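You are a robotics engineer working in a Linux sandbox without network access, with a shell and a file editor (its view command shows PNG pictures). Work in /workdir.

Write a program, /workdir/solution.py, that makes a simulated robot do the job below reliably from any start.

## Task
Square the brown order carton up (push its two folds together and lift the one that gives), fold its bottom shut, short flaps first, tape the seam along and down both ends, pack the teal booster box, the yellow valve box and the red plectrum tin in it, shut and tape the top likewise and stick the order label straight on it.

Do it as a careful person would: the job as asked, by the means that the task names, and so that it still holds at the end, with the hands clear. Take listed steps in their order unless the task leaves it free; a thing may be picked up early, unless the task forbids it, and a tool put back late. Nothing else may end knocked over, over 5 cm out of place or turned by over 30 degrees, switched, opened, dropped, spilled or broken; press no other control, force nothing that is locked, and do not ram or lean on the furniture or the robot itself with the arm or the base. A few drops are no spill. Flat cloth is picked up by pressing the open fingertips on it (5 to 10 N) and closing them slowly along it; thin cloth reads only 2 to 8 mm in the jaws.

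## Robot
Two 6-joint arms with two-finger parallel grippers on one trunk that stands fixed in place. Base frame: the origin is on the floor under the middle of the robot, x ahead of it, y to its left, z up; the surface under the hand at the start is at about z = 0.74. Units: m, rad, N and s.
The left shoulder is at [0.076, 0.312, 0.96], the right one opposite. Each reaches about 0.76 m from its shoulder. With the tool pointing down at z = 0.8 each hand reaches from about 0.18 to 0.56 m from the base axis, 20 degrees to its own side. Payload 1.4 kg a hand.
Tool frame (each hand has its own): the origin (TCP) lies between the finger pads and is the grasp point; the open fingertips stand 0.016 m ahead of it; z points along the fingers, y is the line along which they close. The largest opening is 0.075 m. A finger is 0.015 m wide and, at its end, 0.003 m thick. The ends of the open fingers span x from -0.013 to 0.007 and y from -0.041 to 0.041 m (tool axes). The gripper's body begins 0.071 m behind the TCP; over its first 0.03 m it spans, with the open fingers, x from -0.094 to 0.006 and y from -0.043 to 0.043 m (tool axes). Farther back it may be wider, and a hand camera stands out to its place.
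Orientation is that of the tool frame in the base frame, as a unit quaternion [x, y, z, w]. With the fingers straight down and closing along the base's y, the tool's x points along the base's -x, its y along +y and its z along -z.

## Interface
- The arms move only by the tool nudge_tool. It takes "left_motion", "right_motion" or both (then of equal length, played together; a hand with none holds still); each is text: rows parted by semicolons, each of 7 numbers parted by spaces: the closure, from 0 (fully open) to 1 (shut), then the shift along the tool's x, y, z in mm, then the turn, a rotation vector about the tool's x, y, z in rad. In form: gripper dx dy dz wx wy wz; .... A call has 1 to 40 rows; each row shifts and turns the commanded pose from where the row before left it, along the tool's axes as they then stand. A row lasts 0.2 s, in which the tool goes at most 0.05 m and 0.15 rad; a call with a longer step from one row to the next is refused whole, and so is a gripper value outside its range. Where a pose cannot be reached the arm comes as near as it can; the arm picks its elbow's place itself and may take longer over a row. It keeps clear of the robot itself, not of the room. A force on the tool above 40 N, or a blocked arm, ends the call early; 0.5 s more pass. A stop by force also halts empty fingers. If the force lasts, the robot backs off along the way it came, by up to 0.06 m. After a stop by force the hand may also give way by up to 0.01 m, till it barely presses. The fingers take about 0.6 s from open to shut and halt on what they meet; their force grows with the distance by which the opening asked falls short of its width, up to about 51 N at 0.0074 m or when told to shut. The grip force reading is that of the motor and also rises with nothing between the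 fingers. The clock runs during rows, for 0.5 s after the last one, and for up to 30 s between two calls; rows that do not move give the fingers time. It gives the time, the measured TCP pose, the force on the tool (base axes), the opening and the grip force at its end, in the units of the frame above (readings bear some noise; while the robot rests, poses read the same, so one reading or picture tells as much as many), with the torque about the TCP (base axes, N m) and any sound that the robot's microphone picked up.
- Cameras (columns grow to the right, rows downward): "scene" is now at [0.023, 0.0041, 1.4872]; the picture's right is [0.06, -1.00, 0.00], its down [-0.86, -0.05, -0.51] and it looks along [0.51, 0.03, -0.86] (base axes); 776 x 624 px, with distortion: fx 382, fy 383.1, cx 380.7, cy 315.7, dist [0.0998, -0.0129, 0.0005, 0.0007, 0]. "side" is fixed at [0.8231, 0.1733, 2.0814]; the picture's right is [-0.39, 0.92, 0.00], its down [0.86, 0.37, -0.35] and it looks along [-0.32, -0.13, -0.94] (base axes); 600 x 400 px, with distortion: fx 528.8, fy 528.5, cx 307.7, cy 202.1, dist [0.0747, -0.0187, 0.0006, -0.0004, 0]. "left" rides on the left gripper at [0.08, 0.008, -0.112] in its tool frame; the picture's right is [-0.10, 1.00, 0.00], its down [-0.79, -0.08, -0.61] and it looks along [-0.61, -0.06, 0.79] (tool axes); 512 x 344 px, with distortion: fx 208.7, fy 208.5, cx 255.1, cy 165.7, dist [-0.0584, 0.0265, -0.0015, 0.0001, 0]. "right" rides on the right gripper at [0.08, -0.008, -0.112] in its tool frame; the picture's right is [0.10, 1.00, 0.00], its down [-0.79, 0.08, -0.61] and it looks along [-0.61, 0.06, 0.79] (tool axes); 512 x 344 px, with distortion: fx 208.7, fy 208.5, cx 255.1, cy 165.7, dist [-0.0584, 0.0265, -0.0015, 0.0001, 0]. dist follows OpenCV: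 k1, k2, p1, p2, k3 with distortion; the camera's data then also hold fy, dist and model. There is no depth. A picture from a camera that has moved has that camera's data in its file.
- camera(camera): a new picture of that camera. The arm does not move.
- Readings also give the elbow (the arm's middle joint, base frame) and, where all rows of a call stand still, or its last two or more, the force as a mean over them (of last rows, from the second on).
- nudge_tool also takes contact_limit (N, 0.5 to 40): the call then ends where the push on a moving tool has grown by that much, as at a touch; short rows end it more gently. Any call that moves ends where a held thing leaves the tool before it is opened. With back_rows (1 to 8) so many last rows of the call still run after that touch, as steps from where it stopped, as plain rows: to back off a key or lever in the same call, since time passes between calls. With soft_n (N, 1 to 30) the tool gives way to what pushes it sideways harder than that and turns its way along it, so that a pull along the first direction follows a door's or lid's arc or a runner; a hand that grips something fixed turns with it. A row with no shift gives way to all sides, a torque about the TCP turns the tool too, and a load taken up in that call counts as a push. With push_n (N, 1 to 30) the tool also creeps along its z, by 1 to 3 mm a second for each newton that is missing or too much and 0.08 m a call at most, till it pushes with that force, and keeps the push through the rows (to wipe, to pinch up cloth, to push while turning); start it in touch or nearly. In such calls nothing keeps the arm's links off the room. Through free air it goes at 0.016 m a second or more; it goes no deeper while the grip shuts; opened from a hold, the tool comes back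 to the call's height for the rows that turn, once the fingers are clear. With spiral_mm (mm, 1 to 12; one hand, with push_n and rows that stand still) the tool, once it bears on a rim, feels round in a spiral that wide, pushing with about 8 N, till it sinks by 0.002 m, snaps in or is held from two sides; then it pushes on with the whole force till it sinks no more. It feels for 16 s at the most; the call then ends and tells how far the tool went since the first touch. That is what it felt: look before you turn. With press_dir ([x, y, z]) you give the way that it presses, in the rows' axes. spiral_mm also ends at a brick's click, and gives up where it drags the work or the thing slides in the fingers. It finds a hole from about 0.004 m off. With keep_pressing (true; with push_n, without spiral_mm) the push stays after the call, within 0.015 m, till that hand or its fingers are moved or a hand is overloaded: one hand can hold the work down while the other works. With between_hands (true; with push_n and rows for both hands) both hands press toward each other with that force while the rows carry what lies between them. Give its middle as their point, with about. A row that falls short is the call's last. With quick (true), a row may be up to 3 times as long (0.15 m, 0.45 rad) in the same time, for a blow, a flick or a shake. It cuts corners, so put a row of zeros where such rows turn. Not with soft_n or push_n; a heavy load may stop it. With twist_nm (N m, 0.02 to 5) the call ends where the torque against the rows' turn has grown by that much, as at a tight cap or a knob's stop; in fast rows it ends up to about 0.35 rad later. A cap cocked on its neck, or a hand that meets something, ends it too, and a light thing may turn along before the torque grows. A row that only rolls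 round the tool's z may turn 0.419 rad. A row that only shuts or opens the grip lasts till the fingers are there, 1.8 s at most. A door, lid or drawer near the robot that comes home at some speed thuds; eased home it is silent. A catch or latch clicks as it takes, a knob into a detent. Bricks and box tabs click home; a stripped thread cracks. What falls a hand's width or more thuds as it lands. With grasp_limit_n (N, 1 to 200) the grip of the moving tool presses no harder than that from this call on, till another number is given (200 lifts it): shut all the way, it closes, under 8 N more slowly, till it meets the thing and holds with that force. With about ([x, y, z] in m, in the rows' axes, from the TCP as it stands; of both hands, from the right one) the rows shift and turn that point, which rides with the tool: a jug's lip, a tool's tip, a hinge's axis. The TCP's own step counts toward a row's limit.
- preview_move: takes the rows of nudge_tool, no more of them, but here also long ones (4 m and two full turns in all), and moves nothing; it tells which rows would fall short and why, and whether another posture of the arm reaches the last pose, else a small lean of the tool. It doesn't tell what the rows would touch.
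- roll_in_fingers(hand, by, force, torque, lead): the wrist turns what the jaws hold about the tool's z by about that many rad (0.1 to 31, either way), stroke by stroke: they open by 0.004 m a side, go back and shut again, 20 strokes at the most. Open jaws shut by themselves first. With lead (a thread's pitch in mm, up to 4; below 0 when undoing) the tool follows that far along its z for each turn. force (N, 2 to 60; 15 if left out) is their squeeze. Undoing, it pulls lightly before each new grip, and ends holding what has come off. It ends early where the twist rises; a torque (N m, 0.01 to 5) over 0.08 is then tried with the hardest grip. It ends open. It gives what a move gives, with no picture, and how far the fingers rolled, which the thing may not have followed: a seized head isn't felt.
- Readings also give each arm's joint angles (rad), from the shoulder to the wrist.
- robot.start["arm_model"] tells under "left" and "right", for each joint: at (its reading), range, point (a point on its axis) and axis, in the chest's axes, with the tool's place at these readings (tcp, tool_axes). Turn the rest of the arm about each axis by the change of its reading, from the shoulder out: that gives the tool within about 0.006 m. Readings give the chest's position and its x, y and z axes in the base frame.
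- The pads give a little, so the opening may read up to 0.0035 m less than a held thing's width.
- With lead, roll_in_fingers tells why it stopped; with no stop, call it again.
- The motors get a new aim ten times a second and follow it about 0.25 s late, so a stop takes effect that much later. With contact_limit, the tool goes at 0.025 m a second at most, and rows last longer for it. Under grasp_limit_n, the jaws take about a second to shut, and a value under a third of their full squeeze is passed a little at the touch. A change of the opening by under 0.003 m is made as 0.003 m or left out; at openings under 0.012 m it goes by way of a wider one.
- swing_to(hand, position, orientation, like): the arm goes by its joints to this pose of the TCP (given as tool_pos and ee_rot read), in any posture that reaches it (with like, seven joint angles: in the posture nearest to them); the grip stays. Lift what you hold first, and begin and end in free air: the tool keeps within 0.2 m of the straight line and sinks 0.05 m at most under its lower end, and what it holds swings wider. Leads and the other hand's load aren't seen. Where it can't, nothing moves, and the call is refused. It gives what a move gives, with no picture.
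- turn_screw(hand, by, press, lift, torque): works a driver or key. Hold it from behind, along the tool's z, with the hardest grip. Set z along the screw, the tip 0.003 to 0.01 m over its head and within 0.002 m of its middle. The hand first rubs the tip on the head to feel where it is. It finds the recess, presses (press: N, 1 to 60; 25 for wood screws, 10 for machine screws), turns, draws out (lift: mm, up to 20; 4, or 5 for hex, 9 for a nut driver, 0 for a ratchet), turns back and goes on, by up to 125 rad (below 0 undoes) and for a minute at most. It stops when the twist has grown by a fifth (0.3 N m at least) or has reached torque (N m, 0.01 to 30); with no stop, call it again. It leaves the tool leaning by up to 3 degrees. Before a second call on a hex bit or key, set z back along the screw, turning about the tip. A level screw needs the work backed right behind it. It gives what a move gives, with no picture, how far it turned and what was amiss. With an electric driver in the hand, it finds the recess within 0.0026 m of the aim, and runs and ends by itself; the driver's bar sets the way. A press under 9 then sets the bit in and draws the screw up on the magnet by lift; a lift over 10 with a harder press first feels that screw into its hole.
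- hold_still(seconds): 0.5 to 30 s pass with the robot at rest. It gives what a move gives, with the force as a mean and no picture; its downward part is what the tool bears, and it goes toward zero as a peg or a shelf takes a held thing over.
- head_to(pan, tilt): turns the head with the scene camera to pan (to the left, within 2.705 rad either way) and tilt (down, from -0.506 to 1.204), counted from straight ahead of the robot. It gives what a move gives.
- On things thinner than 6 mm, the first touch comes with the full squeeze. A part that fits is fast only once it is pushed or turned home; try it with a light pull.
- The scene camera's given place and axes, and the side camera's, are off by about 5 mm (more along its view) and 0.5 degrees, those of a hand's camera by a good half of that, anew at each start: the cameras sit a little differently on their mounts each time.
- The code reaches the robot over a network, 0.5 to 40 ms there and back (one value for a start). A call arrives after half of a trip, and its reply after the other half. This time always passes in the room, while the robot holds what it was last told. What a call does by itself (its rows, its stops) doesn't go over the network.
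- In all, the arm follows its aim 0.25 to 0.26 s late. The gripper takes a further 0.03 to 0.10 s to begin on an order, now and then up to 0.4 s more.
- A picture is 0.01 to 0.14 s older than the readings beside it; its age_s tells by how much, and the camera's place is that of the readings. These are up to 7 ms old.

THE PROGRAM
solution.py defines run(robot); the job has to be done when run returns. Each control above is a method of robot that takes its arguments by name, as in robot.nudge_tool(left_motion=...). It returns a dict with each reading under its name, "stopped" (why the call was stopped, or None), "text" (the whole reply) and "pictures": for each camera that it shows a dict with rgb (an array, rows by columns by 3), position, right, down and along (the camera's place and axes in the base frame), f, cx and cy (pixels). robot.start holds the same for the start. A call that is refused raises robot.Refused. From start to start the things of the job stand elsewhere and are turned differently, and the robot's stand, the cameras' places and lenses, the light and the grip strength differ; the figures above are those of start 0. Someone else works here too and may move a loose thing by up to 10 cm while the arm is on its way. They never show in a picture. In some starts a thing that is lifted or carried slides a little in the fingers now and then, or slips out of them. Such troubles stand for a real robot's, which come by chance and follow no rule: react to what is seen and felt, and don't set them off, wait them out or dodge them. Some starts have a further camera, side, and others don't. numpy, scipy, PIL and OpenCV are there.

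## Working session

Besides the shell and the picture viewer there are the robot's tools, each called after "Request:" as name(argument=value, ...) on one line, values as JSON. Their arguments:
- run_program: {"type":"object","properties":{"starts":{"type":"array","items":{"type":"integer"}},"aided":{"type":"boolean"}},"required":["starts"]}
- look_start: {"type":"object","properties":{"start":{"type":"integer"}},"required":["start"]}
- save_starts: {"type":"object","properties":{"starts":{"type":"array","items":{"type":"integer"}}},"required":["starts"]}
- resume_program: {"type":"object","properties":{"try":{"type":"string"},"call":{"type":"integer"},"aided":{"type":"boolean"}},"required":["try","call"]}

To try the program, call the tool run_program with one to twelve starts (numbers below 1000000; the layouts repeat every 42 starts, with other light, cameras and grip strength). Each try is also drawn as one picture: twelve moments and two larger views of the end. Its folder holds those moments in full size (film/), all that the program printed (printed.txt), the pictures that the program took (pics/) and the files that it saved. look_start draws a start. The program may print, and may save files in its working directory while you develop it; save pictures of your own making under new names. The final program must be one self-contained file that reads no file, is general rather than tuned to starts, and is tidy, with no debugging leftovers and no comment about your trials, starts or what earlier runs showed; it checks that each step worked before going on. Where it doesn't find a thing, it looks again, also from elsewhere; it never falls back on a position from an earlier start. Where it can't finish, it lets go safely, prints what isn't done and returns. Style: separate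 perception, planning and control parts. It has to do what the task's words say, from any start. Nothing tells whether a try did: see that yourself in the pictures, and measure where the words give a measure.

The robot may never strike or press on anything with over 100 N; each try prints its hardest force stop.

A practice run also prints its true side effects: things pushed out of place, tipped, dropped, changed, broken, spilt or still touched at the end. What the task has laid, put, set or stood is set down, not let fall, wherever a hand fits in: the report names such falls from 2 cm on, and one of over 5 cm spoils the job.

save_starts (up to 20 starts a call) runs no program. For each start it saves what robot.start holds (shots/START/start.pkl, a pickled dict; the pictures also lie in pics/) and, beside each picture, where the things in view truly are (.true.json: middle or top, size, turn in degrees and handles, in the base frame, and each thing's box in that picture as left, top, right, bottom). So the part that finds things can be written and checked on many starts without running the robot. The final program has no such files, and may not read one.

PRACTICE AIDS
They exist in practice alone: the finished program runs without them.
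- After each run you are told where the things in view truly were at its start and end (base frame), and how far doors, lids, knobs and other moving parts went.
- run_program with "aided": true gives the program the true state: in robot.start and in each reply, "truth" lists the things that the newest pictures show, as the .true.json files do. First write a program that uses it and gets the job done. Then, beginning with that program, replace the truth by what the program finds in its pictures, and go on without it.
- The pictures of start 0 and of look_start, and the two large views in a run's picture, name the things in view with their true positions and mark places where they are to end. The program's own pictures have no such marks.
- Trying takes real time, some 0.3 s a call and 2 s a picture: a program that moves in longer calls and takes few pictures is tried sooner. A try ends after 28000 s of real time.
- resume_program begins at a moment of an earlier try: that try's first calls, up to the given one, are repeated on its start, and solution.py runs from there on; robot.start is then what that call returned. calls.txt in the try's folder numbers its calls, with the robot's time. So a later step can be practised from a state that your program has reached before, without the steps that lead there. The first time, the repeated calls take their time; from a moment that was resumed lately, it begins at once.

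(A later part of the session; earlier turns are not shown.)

```bash
cd /workdir; cat dev/core.py dev/things.py
```

```text
import itertools
import re

import cv2
import numpy as np
from scipy.spatial.transform import Rotation

# ======================================================================================
# Geometry
# ======================================================================================
X, Y, Z = np.eye(3)
ZERO = np.zeros(3)
HANDS = ('left', 'right')
TABLE = 0.74


def sin(deg):
    return np.sin(np.radians(deg))


def cos(deg):
    return np.cos(np.radians(deg))


def unit(v):
    return np.asarray(v, float) / np.linalg.norm(v)


def heading(deg):
    return np.array([cos(deg), sin(deg), 0.0])


def bearing(v):
    return float(np.degrees(np.arctan2(v[1], v[0])))


def wrap(deg, period=360):
    return (deg + period / 2) % period - period / 2


def turn(axis, deg):
    return Rotation.from_rotvec(unit(axis) * np.radians(deg)).as_matrix()


def rotvec(R):
    return Rotation.from_matrix(R).as_rotvec()


def axes(z, x=None, y=None):
    """The rotation with this z axis whose x (or y) axis lies nearest to the given one."""
    z = unit(z)
    x = np.cross(y, z) if x is None else np.asarray(x, float)
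    x = unit(x - z * (x @ z))
    return np.column_stack([x, np.cross(z, x), z])


def pose(p, R=np.eye(3)):
    T = np.eye(4)
    T[:3, :3], T[:3, 3] = R, p
    return T


def flat_pose(x, y, deg, z=TABLE):
    return pose([x, y, z], turn(Z, deg))


def yaw_of(T):
    return bearing(T[:3, 0])


def inv(T):
    return pose(-T[:3, :3].T @ T[:3, 3], T[:3, :3].T)


def at(T, p):
    return np.asarray(p, float) @ T[:3, :3].T + T[:3, 3]


def shifted(T, d):
    return pose(T[:3, 3] + d, T[:3, :3])


def blend(A, B, f):
    spin = Rotation.from_rotvec(f * rotvec(A[:3, :3].T @ B[:3, :3])).as_matrix()
    return pose(A[:3, 3] + f * (B[:3, 3] - A[:3, 3]), A[:3, :3] @ spin)


def apart(A, B):
    """Distance and angle (degrees) between two poses."""
    return np.linalg.norm(A[:3, 3] - B[:3, 3]), np.degrees(np.linalg.norm(rotvec(A[:3, :3].T @ B[:3, :3])))


def near(A, B, distance, angle):
    return bool(np.all(np.array(apart(A, B)) < (distance, angle)))


def corners(low, high):
    return np.array([[x, y, z] for x in (low[0], high[0]) for y in (low[1], high[1]) for z in (low[2], high[2])])


def steps_between(A, B, step, spin):
    distance, angle = apart(A, B)
    return max(1, int(np.ceil(max(distance / step, np.radians(angle) / spin))))


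# ======================================================================================
# The robot's arms
# ======================================================================================
LOW = np.array([-2.583, -1.536, 0.40, -1.536, 0.035, -2.059])
HIGH = np.array([3.019, 2.059, 3.054, 1.536, 3.107, 2.059])
UPPER_ARM, FOREARM, ELBOW_CRANK = 0.264, 0.25224, 0.24018
STIFFNESS = np.array([80.0, 80.0, 80.0, 10.0, 10.0, 10.0])         # N m / rad
JOINT_LAG = np.array([0.0055, 0.015, 0.0145, 0.015, 0.0145, 0.012])  # rad lost to friction
JOINT_SAG = np.array([0.0, 0.002, 0.003, 0.0, 0.0, 0.0])
JOINT_DOUBT = np.array([0.6, 1.2, 1.2, 0.15, 0.15, 0.12])           # N m of friction
JAWS = 0.075
NAIL = np.array([-0.003, 0.0, 0.016])                              # middle of the fingertips, tool frame


def side(hand):
    return 1 if hand == 'right' else -1


def other_hand(hand):
    return HANDS[hand == 'left']


def shoulder(hand):
    return np.array([0.06, -0.3 * side(hand), 0.9601])


def solve(hand, T):
    """Joint angles for a tool pose, and by how much they stay within the limits."""
    s, x, z = side(hand), T[:3, 0], T[:3, 2]
    rel = T[:3, 3] - 0.1663 * z - 0.044 * x - shoulder(hand)
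    azimuth = np.arctan2(rel[1], rel[0])
    out, across = heading(np.degrees(azimuth)), heading(np.degrees(azimuth) + 90)
    yaw, pitch = np.arcsin(np.clip(z @ across, -1, 1)), np.arctan2(-z[2], z @ out)
    x0 = np.cross(across, out * np.cos(pitch) - Z * np.sin(pitch))
    roll = np.arctan2(x @ np.cross(z, x0), x @ x0)
    r, up = np.hypot(rel[0], rel[1]) - 0.02 - 0.074 * np.cos(pitch), rel[2] + 0.074 * np.sin(pitch)
    a, b, span = UPPER_ARM, FOREARM, np.hypot(r, up)
    d = np.clip(span, 0.02, a + b - 1e-6)
    q2 = np.arctan2(r, up) - np.arccos(np.clip((a * a + d * d - b * b) / (2 * a * d), -1, 1))
    q3 = np.pi - np.arccos(np.clip((a * a + b * b - d * d) / (2 * a * b), -1, 1)) + ELBOW_CRANK
    q = np.array([s * azimuth, q2, q3, pitch - q2 - q3 + np.pi / 2, np.pi / 2 - s * yaw, s * roll])
    return q, min((q - LOW).min(), (HIGH - q).min(), (a + b - span - 0.005) * 8)


def chain(hand, q):
    """The tool pose, a point on each joint's axis, and those axes."""
    s = side(hand)
    out, across = heading(np.degrees(s * q[0])), heading(np.degrees(s * q[0]) + 90)

    def pitched(angle):
        return out * np.cos(angle) - Z * np.sin(angle)

    base = shoulder(hand)
    second = base + 0.02 * out
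    elbow = second + UPPER_ARM * pitched(q[1] - np.pi / 2)
    fourth = elbow + FOREARM * pitched(q[1] + q[2] - np.pi / 2 - ELBOW_CRANK)
    d = pitched(q[1] + q[2] + q[3] - np.pi / 2)
    wrist, yaw = fourth + 0.074 * d, -s * (q[4] - np.pi / 2)
    z, x0 = d * np.cos(yaw) + across * np.sin(yaw), np.cross(across, d)
    x = x0 * np.cos(s * q[5]) + np.cross(z, x0) * np.sin(s * q[5])
    tool = pose(wrist + 0.1663 * z + 0.044 * x, np.column_stack([x, np.cross(z, x), z]))
    return tool, np.array([base, second, elbow, fourth, wrist, wrist]), np.array([s * Z, across, across, across, s * x0, s * z])


def forward(hand, q):
    return chain(hand, q)[0]


def jacobian(hand, q, point=ZERO):
    """Of a point given in the tool frame."""
    tool, points, joint_axes = chain(hand, q)
    return np.vstack([np.cross(joint_axes, at(tool, point) - points).T, joint_axes.T])


def pointing(towards, pitch):
    """The tool pointing this way over the table and so many degrees downward, with its camera underneath."""
    return axes(cos(pitch) * towards - sin(pitch) * Z, x=-sin(pitch) * towards - cos(pitch) * Z)


def reach(hand, places, R, point=NAIL):
    """The least margin to the joint limits with a point of the tool at these places."""
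    return min(solve(hand, pose(p - R @ point, R))[1] for p in np.atleast_2d(places))


def eased(hand, places, R, point=NAIL, margin=0.08, axis=None):
    """The orientation, turned as little as the arm needs to reach all these places: forward or back, or about an axis."""
    if axis is None:
        axis = np.cross(np.mean(np.atleast_2d(places), axis=0) - shoulder(hand), Z)
    options = [turn(axis, deg) @ R for deg in sorted(range(-46, 47, 2), key=abs)]
    for option in options:
        if reach(hand, places, option, point) >= margin:
            return option
    return max(options, key=lambda option: reach(hand, places, option, point))


class Goal:
    """A tool pose, with the force that the tool is to put on its work at a point of the tool."""

    def __init__(self, T, force=ZERO, point=NAIL, torque=ZERO):
        self.T = T
        self.wrench = np.concatenate([force, np.cross(T[:3, :3] @ point, force) + torque])

    @classmethod
    def of(cls, goal):
        return goal if isinstance(goal, cls) else cls(goal)

    def towards(self, other, f):
        wrench = self.wrench + f * (other.wrench - self.wrench)
        return Goal(blend(self.T, other.T, f), wrench[:3], ZERO, wrench[3:])

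    def shifted(self, d):
        return Goal(shifted(self.T, d), self.wrench[:3], ZERO, self.wrench[3:])


def touch(place, R, force=ZERO, point=NAIL):
    """The goal that brings a point of the tool to a place."""
    return Goal(pose(place - R @ point, R), force, point)


class Arms:
    """Drives both arms. The joints are springs with friction, so the command leads each goal by the
    deflection that its force, the load in the hand and the friction will cause."""

    def __init__(self, robot):
        self.robot, self.state = robot, robot.start
        self.aim, self.goal, self.slack, self.trim = {}, {}, {}, {}
        self.opening = {h: JAWS for h in HANDS}
        self.load = {h: (0.0, ZERO) for h in HANDS}
        self.sounds = []
        for hand in HANDS:
            self._take_over(hand, self.pose(hand))

    def _take_over(self, hand, T):
        self.aim[hand], self.goal[hand] = T, Goal(T)
        self.slack[hand], self.trim[hand] = np.zeros(6), np.zeros(6)

    def pose(self, hand):
        return pose(self.state[hand + '_tool_pos'], Rotation.from_quat(self.state[hand + '_ee_rot']).as_matrix())

    def tip(self, hand, point=NAIL):
        return at(self.pose(hand), point)

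    def width(self, hand):
        return self.state[hand + '_width']

    def _command(self, hand, goal):
        q, before = solve(hand, goal.T)[0], solve(hand, self.goal[hand].T)[0]
        self.goal[hand] = goal
        self.slack[hand] = np.clip(self.slack[hand] + (q - before) / 0.004, -1, 1)
        weight, centre = self.load[hand]
        torque = jacobian(hand, q).T @ goal.wrench + jacobian(hand, q, centre)[2] * weight
        q = q + torque / STIFFNESS + JOINT_LAG * self.slack[hand] - JOINT_SAG + self.trim[hand]
        return forward(hand, np.clip(q, LOW + 0.02, HIGH - 0.02))

    def _play(self, paths, **options):
        """Sends goals, one a row. False if a force or a block ended the motion."""
        rows = {h: [] for h in paths}
        for goals in zip(*paths.values()):
            aims = {h: self._command(h, g) for h, g in zip(paths, goals)}
            n = max(steps_between(self.aim[h], aims[h], 0.048, 0.145) for h in paths)
            for h in paths:
                way = [blend(self.aim[h], aims[h], i / n) for i in range(n + 1)]
                for A, B in zip(way, way[1:]):
                    D = inv(A) @ B
                    row = (1 - self.opening[h] / JAWS, *D[:3, 3] * 1000, *rotvec(D[:3, :3]))
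                    rows[h].append(' '.join('%.5f' % v for v in row))
                self.aim[h] = aims[h]
        for i in range(0, len(rows[h]), 40):
            self.state = self.robot.nudge_tool(**{h + '_motion': ';'.join(r[i:i + 40]) for h, r in rows.items()}, **options)
            self.sounds += [sound for sound in ('rip', 'snap', 'thud') if re.search(r'heard:.*\b' + sound, self.state['text'])]
            if self.state['stopped']:
                for h in HANDS:
                    self._take_over(h, self.pose(h))
                return False
        return True

    def move(self, step=0.03, spin=0.12, rest=0, **ways):
        """Straight lines through each hand's goals; both hands reach their n-th goal together."""
        given = {h: ways.pop(h) for h in HANDS if h in ways}
        given = {h: [Goal.of(g) for g in (w if isinstance(w, list) else [w])] for h, w in given.items()}
        paths = {h: [self.goal[h]] for h in given}
        for k in range(max(map(len, given.values()))):
            legs = {h: (paths[h][-1], w[min(k, len(w) - 1)]) for h, w in given.items()}
            n = max(max(steps_between(a.T, b.T, step, spin), int(np.ceil(np.linalg.norm((a.wrench - b.wrench)[:3]) / 3)))
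                    for a, b in legs.values())
            for h, (a, b) in legs.items():
                paths[h] += [a.towards(b, (i + 1) / n) for i in range(n)]
        return self._play({h: p[1:] + p[-1:] * rest for h, p in paths.items()}, **ways)

    def both(self, stages, **options):
        return self.move(**{h: [stage[h] for stage in stages] for h in HANDS}, **options)

    def swing(self, step=0.045, **goals):
        """Through free air, joint by joint."""
        ends = {h: (solve(h, self.goal[h].T)[0], solve(h, Goal.of(g).T)[0]) for h, g in goals.items()}
        n = 1 + int(max(np.abs(b - a).max() for a, b in ends.values()) / 0.09)
        ways = {h: [forward(h, a + (b - a) * i / n) for i in range(1, n)] + [goals[h]] for h, (a, b) in ends.items()}
        self.move(step=step, spin=0.14, rest=1, **ways)
        for hand in goals:
            goal = Goal.of(goals[hand]).T
            if not near(self.pose(hand), goal, 0.025, 10):
                self._swing_by_robot(hand, goal)

    def _swing_by_robot(self, hand, T):
        """Lets the robot find the way where it would not follow the rows; this also makes its aim known again."""
        try:
            self.state = self.robot.swing_to(hand=hand, position=list(T[:3, 3]),
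                                             orientation=list(Rotation.from_matrix(T[:3, :3]).as_quat()))
        except self.robot.Refused:
            T = None
        self._take_over(hand, self.pose(hand) if T is None or self.state['stopped'] else T)

    def shift(self, step=0.03, **offsets):
        """Moves on from the last goals, without their forces."""
        return self.move(step=step, **{h: shifted(self.goal[h].T, d) for h, d in offsets.items()})

    def jaws(self, rest=1, grasp_limit_n=None, **openings):
        self.opening.update(openings)
        options = {'grasp_limit_n': grasp_limit_n} if grasp_limit_n else {}
        return self._play({h: [self.goal[h]] * rest for h in openings}, **options)

    def wait(self, seconds):
        self.state = self.robot.hold_still(seconds=seconds)

    def insist(self, hand, gain=0.8, most=(0.06, 0.06, 0.06, 0.2, 0.2, 0.1)):
        """Adds what the joints still lack to the commands that follow."""
        lack = solve(hand, self.goal[hand].T)[0] - solve(hand, self.pose(hand))[0]
        self.trim[hand] = np.clip(self.trim[hand] + gain * lack, -np.array(most), most)

    def strive(self, within=0.004, rounds=3, step=0.012, **goals):
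        """Goes to the goals against something that yields, pushing harder for as long as a tip falls short."""
        self.move(step=step, rest=1, **goals)
        for _ in range(rounds):
            short = max(np.linalg.norm(self.miss(h)) for h in goals)
            for hand in goals:
                self.insist(hand)
            if short < within:
                return True
            self.move(rest=1, **goals)
        return False

    def relax(self):
        self.trim = {h: np.zeros(6) for h in HANDS}

    def miss(self, hand, point=NAIL):
        """Where the point is, from where it should be."""
        return self.tip(hand, point) - at(self.goal[hand].T, point)

    def force(self, hand, point=NAIL):
        """What the hand puts on its work at that point, judged by how far the joints lag."""
        q = solve(hand, self.pose(hand))[0]
        weight, centre = self.load[hand]
        lag = solve(hand, self.aim[hand])[0] - q - 0.7 * JOINT_LAG * self.slack[hand] + JOINT_SAG
        torque = STIFFNESS * lag - jacobian(hand, q, centre)[2] * weight
        return np.linalg.lstsq(jacobian(hand, q, point)[:3].T / JOINT_DOUBT[:, None], torque / JOINT_DOUBT, rcond=None)[0]


# ======================================================================================
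# The things of the job
# ======================================================================================
# The carton's frame lies on the table, x along the long walls. Its origin is under the middle of the
# carton, or of the lower long wall while the carton is still flat or lies as a tube.
LENGTH, WIDTH, HEIGHT, FLAP, BOARD = 0.22, 0.15, 0.10, 0.075, 0.0035
END, FLANK = LENGTH / 2 + BOARD, WIDTH / 2 + BOARD         # from the middle to the outer faces
BOTTOM_UP, UPRIGHT = 0.1775, 0.105                         # height of the upper long flaps' hinges
FLOOR = 0.008                                              # height of the upright carton's floor

# The gun's frame is in the middle of its handle, x towards its head, z up while it lies on the table.
GUN_LEVEL, GUN_WEIGHT = TABLE + 0.029, 4.0
GUN_BALANCE = np.array([0.11, 0.01, 0.0])
ROLL, ROLL_RADIUS = np.array([0.1295, 0.026, 0.0]), 0.0535
ROLLER, ROLLER_RADIUS = np.array([0.2355, -0.0335, 0.0]), 0.012
TAIL = 0.055                                               # of tape down each end wall

# Items and label have their frames in their middles, x along their length (away from the robot, for the label).
ITEMS = {'red plectrum tin': np.array([0.085, 0.052, 0.022]),
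         'teal booster box': np.array([0.105, 0.055, 0.042]),
         'yellow valve box': np.array([0.100, 0.040, 0.040])}
TRAY_LEVEL = TABLE + 0.004
LABEL, LABEL_LEVEL = np.array([0.114, 0.076, 0.0]), TABLE + 0.075


class Failed(Exception):
    """A step could not be done."""
```

```bash
cd /workdir; cat dev/plan.py dev/moves.py
```

```text
# ======================================================================================
# Planning: where the work is done
# ======================================================================================
GUN_OUTLINE = np.array([[x, y, 0] for x in np.arange(-0.06, 0.09, 0.02) for y in (-0.012, 0.012)]
                       + [ROLL + ROLL_RADIUS * heading(deg) for deg in range(0, 360, 20)]
                       + [[x, -0.046, 0] for x in np.arange(0.12, 0.25, 0.02)] + [[0.23, 0.0, 0], [0.2, 0.01, 0]])
FEEDER_OUTLINE = np.array([[x, y, 0] for x in np.linspace(-0.057, 0.085, 8) for y in np.linspace(-0.06, 0.06, 7)])
SWEEP = np.hypot(END, FLANK)


class Room:
    """The free part of the table: how far ahead it begins, and points round what stands on it."""

    def __init__(self, edge, clutter):
        self.edge, self.clutter = edge, clutter

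    def plus(self, points):
        return Room(self.edge, np.vstack([self.clutter, points[:, :2]]))

    def gap(self, frame, low=(0, 0), high=(0, 0)):
        """From a rectangle in this frame to the nearest thing; below zero where they overlap."""
        local = (self.clutter - frame[:2, 3]) @ frame[:2, :2]
        beyond = np.maximum(np.subtract(low, local), local - high)
        return (np.linalg.norm(np.maximum(beyond, 0), axis=1) + np.minimum(beyond.max(axis=1), 0)).min()

    def gap_to(self, points):
        return np.linalg.norm(self.clutter[:, None] - points[:, :2], axis=2).min()


def lack(*margins, wanted=0.025):
    """The cost of margins that are smaller than wanted."""
    return sum(max(0.0, 1 - margin / wanted) ** 2 for margin in margins)


def plan_work_spot(room):
    """Where the standing carton can be turned round, and taped by the right hand from its far end to its near one."""
    def cost(C):
        x, y = C[:2, 3]
        return (lack(room.gap(C) - SWEEP, room.gap(C, (END, -0.03), (END + 0.06, 0.03)), x - END - room.edge)
                + ((x - 0.43) / 0.06) ** 2 + ((y + 0.02) / 0.15) ** 2)

    return min((flat_pose(x, y, np.interp(x, (0.395, 0.415), (-40, -30)))
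                for x in np.arange(0.395, 0.486, 0.005) for y in np.arange(-0.12, 0.081, 0.005)), key=cost)


def plan_blank_spot(room, blank):
    """Where the flat carton has room for a hand at either fold, and both are within easy reach."""
    def cost(C):
        x, y = C[:2, 3]
        on_the_way = room.gap(blend(blank, C, 0.5), (-LENGTH / 2, -0.125), (LENGTH / 2 + WIDTH, 0.125))
        return (lack(room.gap(C, (-0.125, -0.125), (0.27, 0.125)), room.gap(C, (0.26, -0.05), (0.31, 0.05)),
                     x - 0.07 - room.edge, wanted=0.02) + lack(on_the_way, wanted=0.01)
                + ((x - 0.43) / 0.06) ** 2 + ((y - 0.06) / 0.2) ** 2 + ((yaw_of(C) + 90) / 15) ** 2)

    options = [flat_pose(x, y, deg) for x in np.arange(0.37, 0.491, 0.01) for y in np.arange(-0.12, 0.141, 0.01)
               for deg in range(-110, -69, 5)]
    best = min(options, key=cost)
    return blank if cost(blank) < cost(best) + 0.5 else best


def plan_parking(room, home, spot):
    """Where the gun lies crosswise, so that the right hand can take it either way round, clear of the carton."""
    def cost(G):
        outline = at(G, GUN_OUTLINE)
        margin = min(solve('right', shifted(G @ grip, up * Z))[1] for grip in (CARRY, TAPING) for up in (0, 0.08))
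        from_carton = np.linalg.norm(outline[:, :2] - spot[:2, 3], axis=1).min() - SWEEP - 0.03
        return (lack(room.gap_to(outline), from_carton, at(G, ROLL)[0] - ROLL_RADIUS - room.edge) + 2 * lack(margin, wanted=0.2)
                + (np.linalg.norm(at(G, ROLL) - at(home, ROLL)) / 0.1) ** 2)

    return min((pose(at(home, ROLL) + (dx, dy, 0) - turn(Z, deg) @ ROLL, turn(Z, deg)) for deg in range(40, 91, 5)
                for dx in np.arange(-0.12, 0.061, 0.02) for dy in np.arange(-0.06, 0.061, 0.02)), key=cost)


def gun_grip(along, tilt, way):
    """The tool's pose in the gun's frame, holding its handle."""
    return pose([along, 0, 0], axes([sin(tilt), 0, -cos(tilt)], y=way * Y))


CARRY, TAPING = gun_grip(0.03, 10, 1), gun_grip(0.035, 15, -1)


def plan_shift(room, C, spot):
    """How far the tube is to be slid to the right, so that it can lean over to the left and is then near the work spot."""
    for shift in np.arange(0, 0.1, 0.01):
        moved = C @ pose(shift * X)
        if room.gap(moved, (-0.165, -0.125), (-0.11, 0.125)) > 0 and moved[1, 3] < spot[1, 3] + 0.09:
            break
    return shift


def crosswise(room, spot):
    """The carton's pose for folding the short flaps, with one towards either hand."""
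    return flat_pose(max(spot[0, 3] - 0.02, room.edge + FLANK + 0.01), spot[1, 3], -90)


# ======================================================================================
# Planning: how the hands are held
# ======================================================================================
def resting(hand):
    """Drawn back to the side, out of the head camera's view of the table."""
    out = heading(-40 * side(hand))
    return pose(shoulder(hand) + 0.22 * out + 0.06 * Z, pointing(out, 70))


def leaning(towards, lean):
    """The tool pointing down with its tip swung this way, along which the jaws close."""
    return axes(sin(lean) * towards - cos(lean) * Z, x=np.cross(towards, Z))


def direction(C, local):
    return C[:3, :3] @ np.asarray(local, float)


class Drag:
    """Slides the carton over the table under two fingertips."""

    def __init__(self, start, end, spots):
        self.start, self.end, self.spots = start, end, spots
        line = unit(direction(blend(start, end, 0.5), (spots['right'] - spots['left']) * (1, 1, 0)))
        self.R = {h: eased(h, [at(start, p), at(end, p) + 0.04 * Z, at(start, p) + 0.04 * Z], leaning(line, -20 * side(h)))
                  for h, p in spots.items()}

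    def goals(self, done, press=0.0, pull=0.0, up=0.0):
        before, now, after = (blend(self.start, self.end, done + d) for d in (-0.01, 0, 0.01))
        ways = {h: at(after, p) - at(before, p) for h, p in self.spots.items()}
        longest = max(map(np.linalg.norm, ways.values()))
        return {h: touch(at(now, p) + up * Z, self.R[h], pull * ways[h] / longest - press * Z) for h, p in self.spots.items()}


class Squaring:
    """Raises the flat carton to a tube: the left tip stands against the left fold, the right hand takes the other."""
    OPENING = 0.05
    STOP = NAIL - 0.003 * Y
    OUTER = NAIL - OPENING / 2 * Y
    PAD = OUTER - 0.003 * Z
    PUSHES = ((2, 10), (12, 16), (14, 22), (25, 20), (35, 15), (50, 12), (65, 10), (80, 8))     # degrees, N

    def __init__(self, C):
        self.C, self.along = C, C[:3, 0]
        self.left = eased('left', self.left_fold(), leaning(self.along, 30))
        self.right = eased('right', [self.corner(angle) + 0.03 * Z for angle in (0, 45, 90)], leaning(self.along, -30))

    def left_fold(self):
        return at(self.C, (-LENGTH / 2, 0, 0))

    def corner(self, angle):
        return at(self.C, (LENGTH / 2 + WIDTH * cos(angle), 0, BOARD + WIDTH * sin(angle)))

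    def stop(self, push=0.0, press=0.0, back=0.0, up=0.0):
        return touch(self.left_fold() - back * self.along + up * Z, self.left, push * self.along - press * Z, self.STOP)

    def beside(self, back, up, press=0.0):
        return touch(self.corner(2) + back * self.along + up * Z, self.right, -press * Z, self.PAD)

    def push(self, angle, force, rise):
        line = unit(self.corner(angle) - self.left_fold() - BOARD * Z)
        return {'left': self.stop(force * line @ self.along, 4),
                'right': touch(self.corner(angle) + rise * Z, self.right, -force * line, self.PAD)}

    def straddle(self, angle, press=0.0, torque=0.4):
        """The right hand astride the upper right corner, one tip on the top and one on the wall."""
        up, over = cos(angle) * self.along + sin(angle) * Z, cos(angle) * Z - sin(angle) * self.along
        pitch = max(55, angle / 2)
        below = self.OPENING * cos(pitch) / sin(angle)
        place = self.corner(angle) - below * up - BOARD * over
        R = eased('right', place, leaning(self.along, pitch - 90), self.OUTER, margin=0.15)
        return Goal(pose(place - R @ self.OUTER, R), torque / (WIDTH - below / 2) * over - press * Z)


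def standing_up(tube, end, done, lift):
    """The right hand's pose while it tips the tube onto its far end, holding the upper flap at the near end."""
    floor = blend(tube, end, done)
    R = floor[:3, :3] @ turn(X, -90 * done)
    middle = floor[:3, 3] + (np.abs(R[2]) @ (END, HEIGHT / 2 + FLAP, FLANK) + lift) * Z
    bent = turn(X, 15 * done - 25)
    grip = pose((0, -HEIGHT / 2, FLANK - BOARD / 2) - 0.052 * bent[:, 1], bent @ axes(cos(58) * Y - sin(58) * X, y=-Z))
    return pose(middle, R) @ grip


ENDS = {'left': -X, 'right': X}
FLANKS = {'left': Y, 'right': -Y}


def on_flap(C, level, out, angle, along, off=0.0):
    """A place on the outer face of the flap on this side, folded in by this angle, and that face's normal."""
    hinge = at(C, out * (END - BOARD / 2, FLANK - BOARD / 2, 0) + level * Z)
    out = direction(C, out)
    normal = sin(angle) * Z + cos(angle) * out
    return hinge + along * (cos(angle) * Z - sin(angle) * out) + (BOARD / 2 + off) * normal, normal


def press_short_flaps(C, level, angle, force=0.0, off=0.0):
    pitch, along = np.interp(angle, (0, 25, 100, 140), (50, 55, 62, 72)), np.interp(angle, (75, 125), (0.055, 0.045))
    goals = {}
    for hand, out in ENDS.items():
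        place, normal = on_flap(C, level, out, angle, along, off)
        goals[hand] = touch(place, eased(hand, place, pointing(-direction(C, out), pitch), margin=0.15), -force * normal)
    return goals


class LongFlap:
    """One hand folds the long flap on its side, the other stands against the opposite side, just above its hinge if
    the flap there is still upright. Each pushes along the line from its wrist to its tip, in which the arm is stiffest."""
    PUSHES = ((8, 5.5), (18, 6.5), (30, 7), (42, 7.5), (55, 8), (70, 8.5), (82, 9), (90, 11))     # degrees, N

    def __init__(self, C, level, hand, other_angle):
        self.C, self.level, self.hand, self.other = C, level, hand, other_hand(hand)
        self.stop = 0.015 if other_angle < 12 else -0.017
        self.inward = {h: -direction(C, out) for h, out in FLANKS.items()}
        self.play = dict.fromkeys(HANDS, 0.0)

    def _press(self, hand, angle, along, force, off):
        place = on_flap(self.C, self.level, FLANKS[hand], angle, along, off)[0] + self.play[hand] * self.inward[hand]
        normal, facing = (on_flap(self.C, self.level, FLANKS[hand], a, 0)[1] for a in (0.92 * angle, np.clip(angle - 10, 15, 65)))
        R = axes(sin(13) * self.C[:3, 0] - cos(13) * facing, x=-self.C[:3, 0])
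        return touch(place, eased(hand, place, R, margin=0.15, axis=R[:, 1]), -force * normal)

    def walls(self, force=0.0, off=0.0, up=-0.02):
        return {h: self._press(h, 0, up, force, off) for h in HANDS}

    def goals(self, angle, force=0.0, off=0.0, shift=0.0):
        flap = self._press(self.hand, angle, np.interp(angle, (0, 30, 90), (0.054, 0.058, 0.052)), force, off)
        return {self.hand: flap.shifted(shift * self.inward[self.hand]),
                self.other: self._press(self.other, 0, self.stop, force * cos(0.92 * angle), off)}


def flap_pinch(C, level):
    """The left hand's grip on the long flap nearest to the right hand."""
    return pose(on_flap(C, level, -Y, 0, 0.052, -BOARD / 2)[0], pointing(C[:3, 0], 45 if level == BOTTOM_UP else 60))


class Lane:
    """The tape's way over the carton: s runs along the seam towards the robot, z up from the carton's top."""

    def __init__(self, C, level, grip):
        self.travel, self.across, self.grip = -C[:3, 0], -C[:3, 1], grip
        self.top, self.roller = at(C, (level + BOARD / 2) * Z), at(inv(grip), ROLLER)
        self.error = np.array([0.0, 0.005, -0.007])

    def place(self, s, z, aside=0.0):
        return self.top + s * self.travel + aside * self.across + z * Z

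    def gun(self, s, z, lean, forward=0.0, up=0.0, aside=0.0):
        """The roller at this place, the gun standing on it and leaning towards the robot."""
        R = axes(self.across, x=-sin(lean) * self.travel - cos(lean) * Z)
        place = self.place(s - self.error[0], z - self.error[2], aside - self.error[1])
        return Goal(pose(place - R @ ROLLER, R) @ self.grip, forward * self.travel + up * Z, self.roller)

    def over_both_flaps(self, z, press=0.0):
        return touch(self.place(0.05, z), pointing(-self.travel, 60), -press * Z)

    def beside_the_tape(self, z, press=0.0):
        R = eased('left', self.place(0, 0, -0.062), pointing(turn(Z, 40) @ self.across, 48), axis=Z)
        return touch(self.place(0, z, -0.062), R, -press * Z)


class Flip:
    """Turns the carton end over end: it is lifted between two fingertips near its lower far end, and swings round."""
    RISE = ((-0.025, 0.082), (-0.005, 0.13), (0.01, 0.16), (0.005, 0.19))      # towards the robot, up
    SINK = ((0.005, 0.172), (0.02, 0.155), (0.04, 0.13), (0.06, 0.105))

    def __init__(self, C):
        self.C, self.R = C, {}
        self.inward = {h: -direction(C, out) for h, out in FLANKS.items()}
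        self.play = dict.fromkeys(HANDS, 0.0)
        for hand, inward in self.inward.items():
            places = [self.place(hand, s, z, off) for s, z in self.RISE + self.SINK for off in (0, 0.02)]
            options = [axes(cos(pitch) * turn(Z, -side(hand) * swivel) @ inward - sin(pitch) * Z, x=-C[:3, 0] - 0.4 * Z)
                       for swivel in range(-15, 31, 3) for pitch in range(9, 25, 3)]
            self.R[hand] = min(options, key=lambda R: np.degrees(np.arccos(R[:, 2] @ inward)) + 150 * max(0, 0.2 - reach(hand, places, R)))

    def place(self, hand, s, z, off):
        return at(self.C, (FLANK + off - self.play[hand]) * FLANKS[hand] + (-s, 0, z))

    def clasp(self, s, z, force=0.0, off=0.0):
        return {h: touch(self.place(h, s, z, off), self.R[h], force * (0.1 * Z + self.inward[h])) for h in HANDS}

    def walls(self, force=0.0, off=0.0):
        return self.clasp(*self.RISE[0], force, off)


def tilted(along, tilt, lean):
    """The tool pointing down with its x along this line, its tip swung that way by tilt and to the left by lean."""
    return turn(along, lean) @ pointing(along, 90 - tilt)


class Packing:
    """The left hand takes an item across its width and sets it on the carton's floor. The hand is nearly as long as
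    the carton, so an item that goes to an end is held off its middle."""
    PLACES = {'teal booster box': (0.0, 0.0, 1, 0),               # the grip along the item and along the carton, row, tilt
              'yellow valve box': (0.035, -0.005, -1, 0),
              'red plectrum tin': (-0.022, 0.048, -1, 25)}

    def __init__(self, name, item, C):
        self.C, self.size = C, ITEMS[name]
        off_middle, self.s, self.row, tilt = self.PLACES[name]
        self.tilt = next((deg for deg in range(tilt, 45) if solve('left', self._tool(self.s, 1, 0.05, deg))[1] > 0.06), 45)
        height = self.size[2] / 2 + 0.016 - min(0.022, self.size[2] - 0.005)

        def pick(along, tilt, lean):
            return pose(item[:3, 3] + off_middle * along + height * Z, tilted(along, self.tilt + tilt, lean))

        def cost(option):
            margin = min(solve('left', shifted(pick(*option), up * Z))[1] for up in (0, 0.06))
            return abs(option[1]) + 1.5 * abs(option[2]) + 500 * max(0, 0.1 - margin)

        along, tilt, lean = min(itertools.product((item[:3, 0], -item[:3, 0]), range(-30, 31, 3), range(-21, 22, 3)), key=cost)
        self.pick = pick(along, tilt, lean)
        self.held = inv(pick(along, tilt, 0)) @ pose(item[:3, 3], axes(Z, x=along))

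    def _tool(self, s, aside, z, tilt):
        lateral = aside * self.row * (WIDTH / 2 - self.size[1] / 2 - 0.016)
        return pose(at(self.C, (s, lateral, z)), tilted(self.C[:3, 0], tilt, 12 * aside * self.row))

    def _holding(self, s, aside, z):
        """With the item's lowest corner at this height."""
        for tilt in range(self.tilt, 60):
            T = self._tool(s, aside, z, tilt)
            T = shifted(T, (T[2, 3] - at(T @ self.held, corners(-self.size / 2, self.size / 2))[:, 2].min()) * Z)
            if solve('left', T)[1] > 0.05:
                break
        return T

    def way_in(self):
        entry = np.clip(self.s, 0.005, 0.033)
        return [self._holding(*stage) for stage in ((entry, 0, UPRIGHT + FLAP + 0.025), (entry, 0, 0.14), (entry, 0.3, 0.09),
                                                    (self.s, 1, 0.06), (self.s, 1, FLOOR))]

    def raised(self, height):
        """Above the tray."""
        place = self.pick[:3, 3] * (1, 1, 0) + height * Z
        return pose(place, eased('left', place, self.pick[:3, :3], ZERO))


HAND_BALLS = np.array([[x, y, -0.085, 0.026] for x in (-0.07, -0.02) for y in (-0.022, 0.022)]       # middle, radius
                      + [[-0.028, 0, -0.04, 0.026], [-0.008, 0, -0.005, 0.012], [-0.044, 0, -0.125, 0.033],
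                         [-0.044, 0, -0.166, 0.04], [0.08, 0, -0.112, 0.02], [0.035, 0, -0.125, 0.012]])


def gap_to_shut_carton(tool, C):
    local = at(inv(C) @ tool, HAND_BALLS[:, :3])
    beyond = np.maximum(np.abs(local - (0, 0, UPRIGHT / 2)) - (END, FLANK, UPRIGHT / 2 + BOARD), 0)
    return (np.linalg.norm(beyond, axis=1) - HAND_BALLS[:, 3]).min()


class Labelling:
    """The right hand pinches the end of the label that stands out from its feeder, peels it upward and lays it on the
    carton far end first. The left hand presses it on."""
    BITE, FREE = 0.012, 0.1                                          # of the label in the jaws, and ahead of them
    PEEL = ((0.002, 0.015, 30), (0.008, 0.035, 40), (0.018, 0.06, 45), (0.03, 0.09, 45), (0.03, 0.13, 35))
    MIDDLE = np.array([0.0, -0.028, UPRIGHT + BOARD / 2])

    def __init__(self, label, C, roll, swivel):
        self.label, self.C, self.roll, self.swivel = label, C, roll, swivel

    def _grip(self, frame, place, pitch):
        R = turn(Y, pitch - 27) @ turn(Z, self.swivel) @ axes(cos(27) * X - sin(27) * Z, x=self.roll * Y)
        return touch(at(frame, place), frame[:3, :3] @ R).T

    def pinch(self, ahead=0.0, up=0.0, pitch=27):
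        return self._grip(self.label, (self.BITE - LABEL[0] / 2 + ahead, 0, up), pitch)

    def way_to_pinch(self):
        T = self.pinch()
        return [shifted(T, up * Z - back * T[:3, 2]) for back, up in ((0.05, 0.07), (0.04, 0), (0, 0))]

    def lay(self, slope, up=0.0, back=0.0):
        far_end = self.MIDDLE + LABEL[0] / 2 * X
        return self._grip(self.C, far_end + self.FREE * (sin(slope) * Z - cos(slope) * X) + (-back, 0, up), 30)

    def press(self, along, force=0.0, up=0.0, across=0.0):
        R = eased('left', at(self.C, self.MIDDLE + [[-0.05, 0, 0], [0.05, 0, 0.05]]), pointing(direction(self.C, heading(-70)), 38), axis=Z)
        return touch(at(self.C, self.MIDDLE + (along, across, up)), R, -force * Z)

    def cost(self):
        way = self.way_to_pinch()
        margin = min(solve('right', T)[1] for T in way + [self.pinch(*self.PEEL[3]), self.lay(42, 0.02), self.lay(4, back=0.04)])
        gap = min(gap_to_shut_carton(T, self.C) for T in way)
        return 3 * lack(margin, wanted=0.15) + 3 * lack(gap) + (self.swivel / 15) ** 2


def plan_labelling(room, label, C):
    """How to take the label, and where the carton has to stand to be out of that hand's way and within its reach."""
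    def cost(spot):
        distance, angle = apart(C, spot)
        gaps = [room.gap(blend(C, spot, f), (-END, -FLANK), (END, FLANK)) for f in (0.5, 1)]
        front = at(spot, corners((-END, -FLANK, 0), (END, FLANK, 0)))[:, 0].min()
        return lack(*gaps, front + 0.04 - room.edge, wanted=0.02) + 0.3 * (distance > 0) + (distance / 0.12) ** 2 + (angle / 60) ** 2

    spots = [flat_pose(x, y, deg) for x in np.arange(0.34, 0.5, 0.02) for y in np.arange(-0.12, 0.13, 0.02) for deg in range(-40, 31, 10)]
    best, least = None, np.inf
    for price, spot in sorted(((cost(spot), spot) for spot in [C] + spots), key=lambda pair: pair[0]):
        if price >= least:
            break
        for roll, swivel in itertools.product((1, -1), (0, -12, 12, -24, 24)):
            plan = Labelling(label, spot, roll, swivel)
            total = price + plan.cost() if price + (swivel / 15) ** 2 < least else np.inf
            if total < least:
                best, least = plan, total
    return best


def plan_packing_spot(room, C):
    """Near where the carton stands, but so that the left hand can reach straight down into it."""
    def cost(spot):
        margin = solve('left', pose(at(spot, (0, -0.04, 0.05)), tilted(spot[:3, 0], 3, -12)))[1]
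        front = at(spot, corners((-END, -FLANK, 0), (END, FLANK, 0)))[:, 0].min()
        return (lack(room.gap(spot, (-END, -FLANK), (END, FLANK)), front + 0.04 - room.edge) + 2 * lack(margin, wanted=0.12)
                + (apart(C, spot)[0] / 0.12) ** 2 + (apart(C, spot)[1] / 40) ** 2)

    best = min((flat_pose(x, y, deg) for x in np.arange(0.35, 0.49, 0.01) for y in np.arange(-0.08, 0.1, 0.01)
                for deg in range(-50, -9, 10)), key=cost)
    return C if cost(C) < cost(best) + 0.5 else best
```

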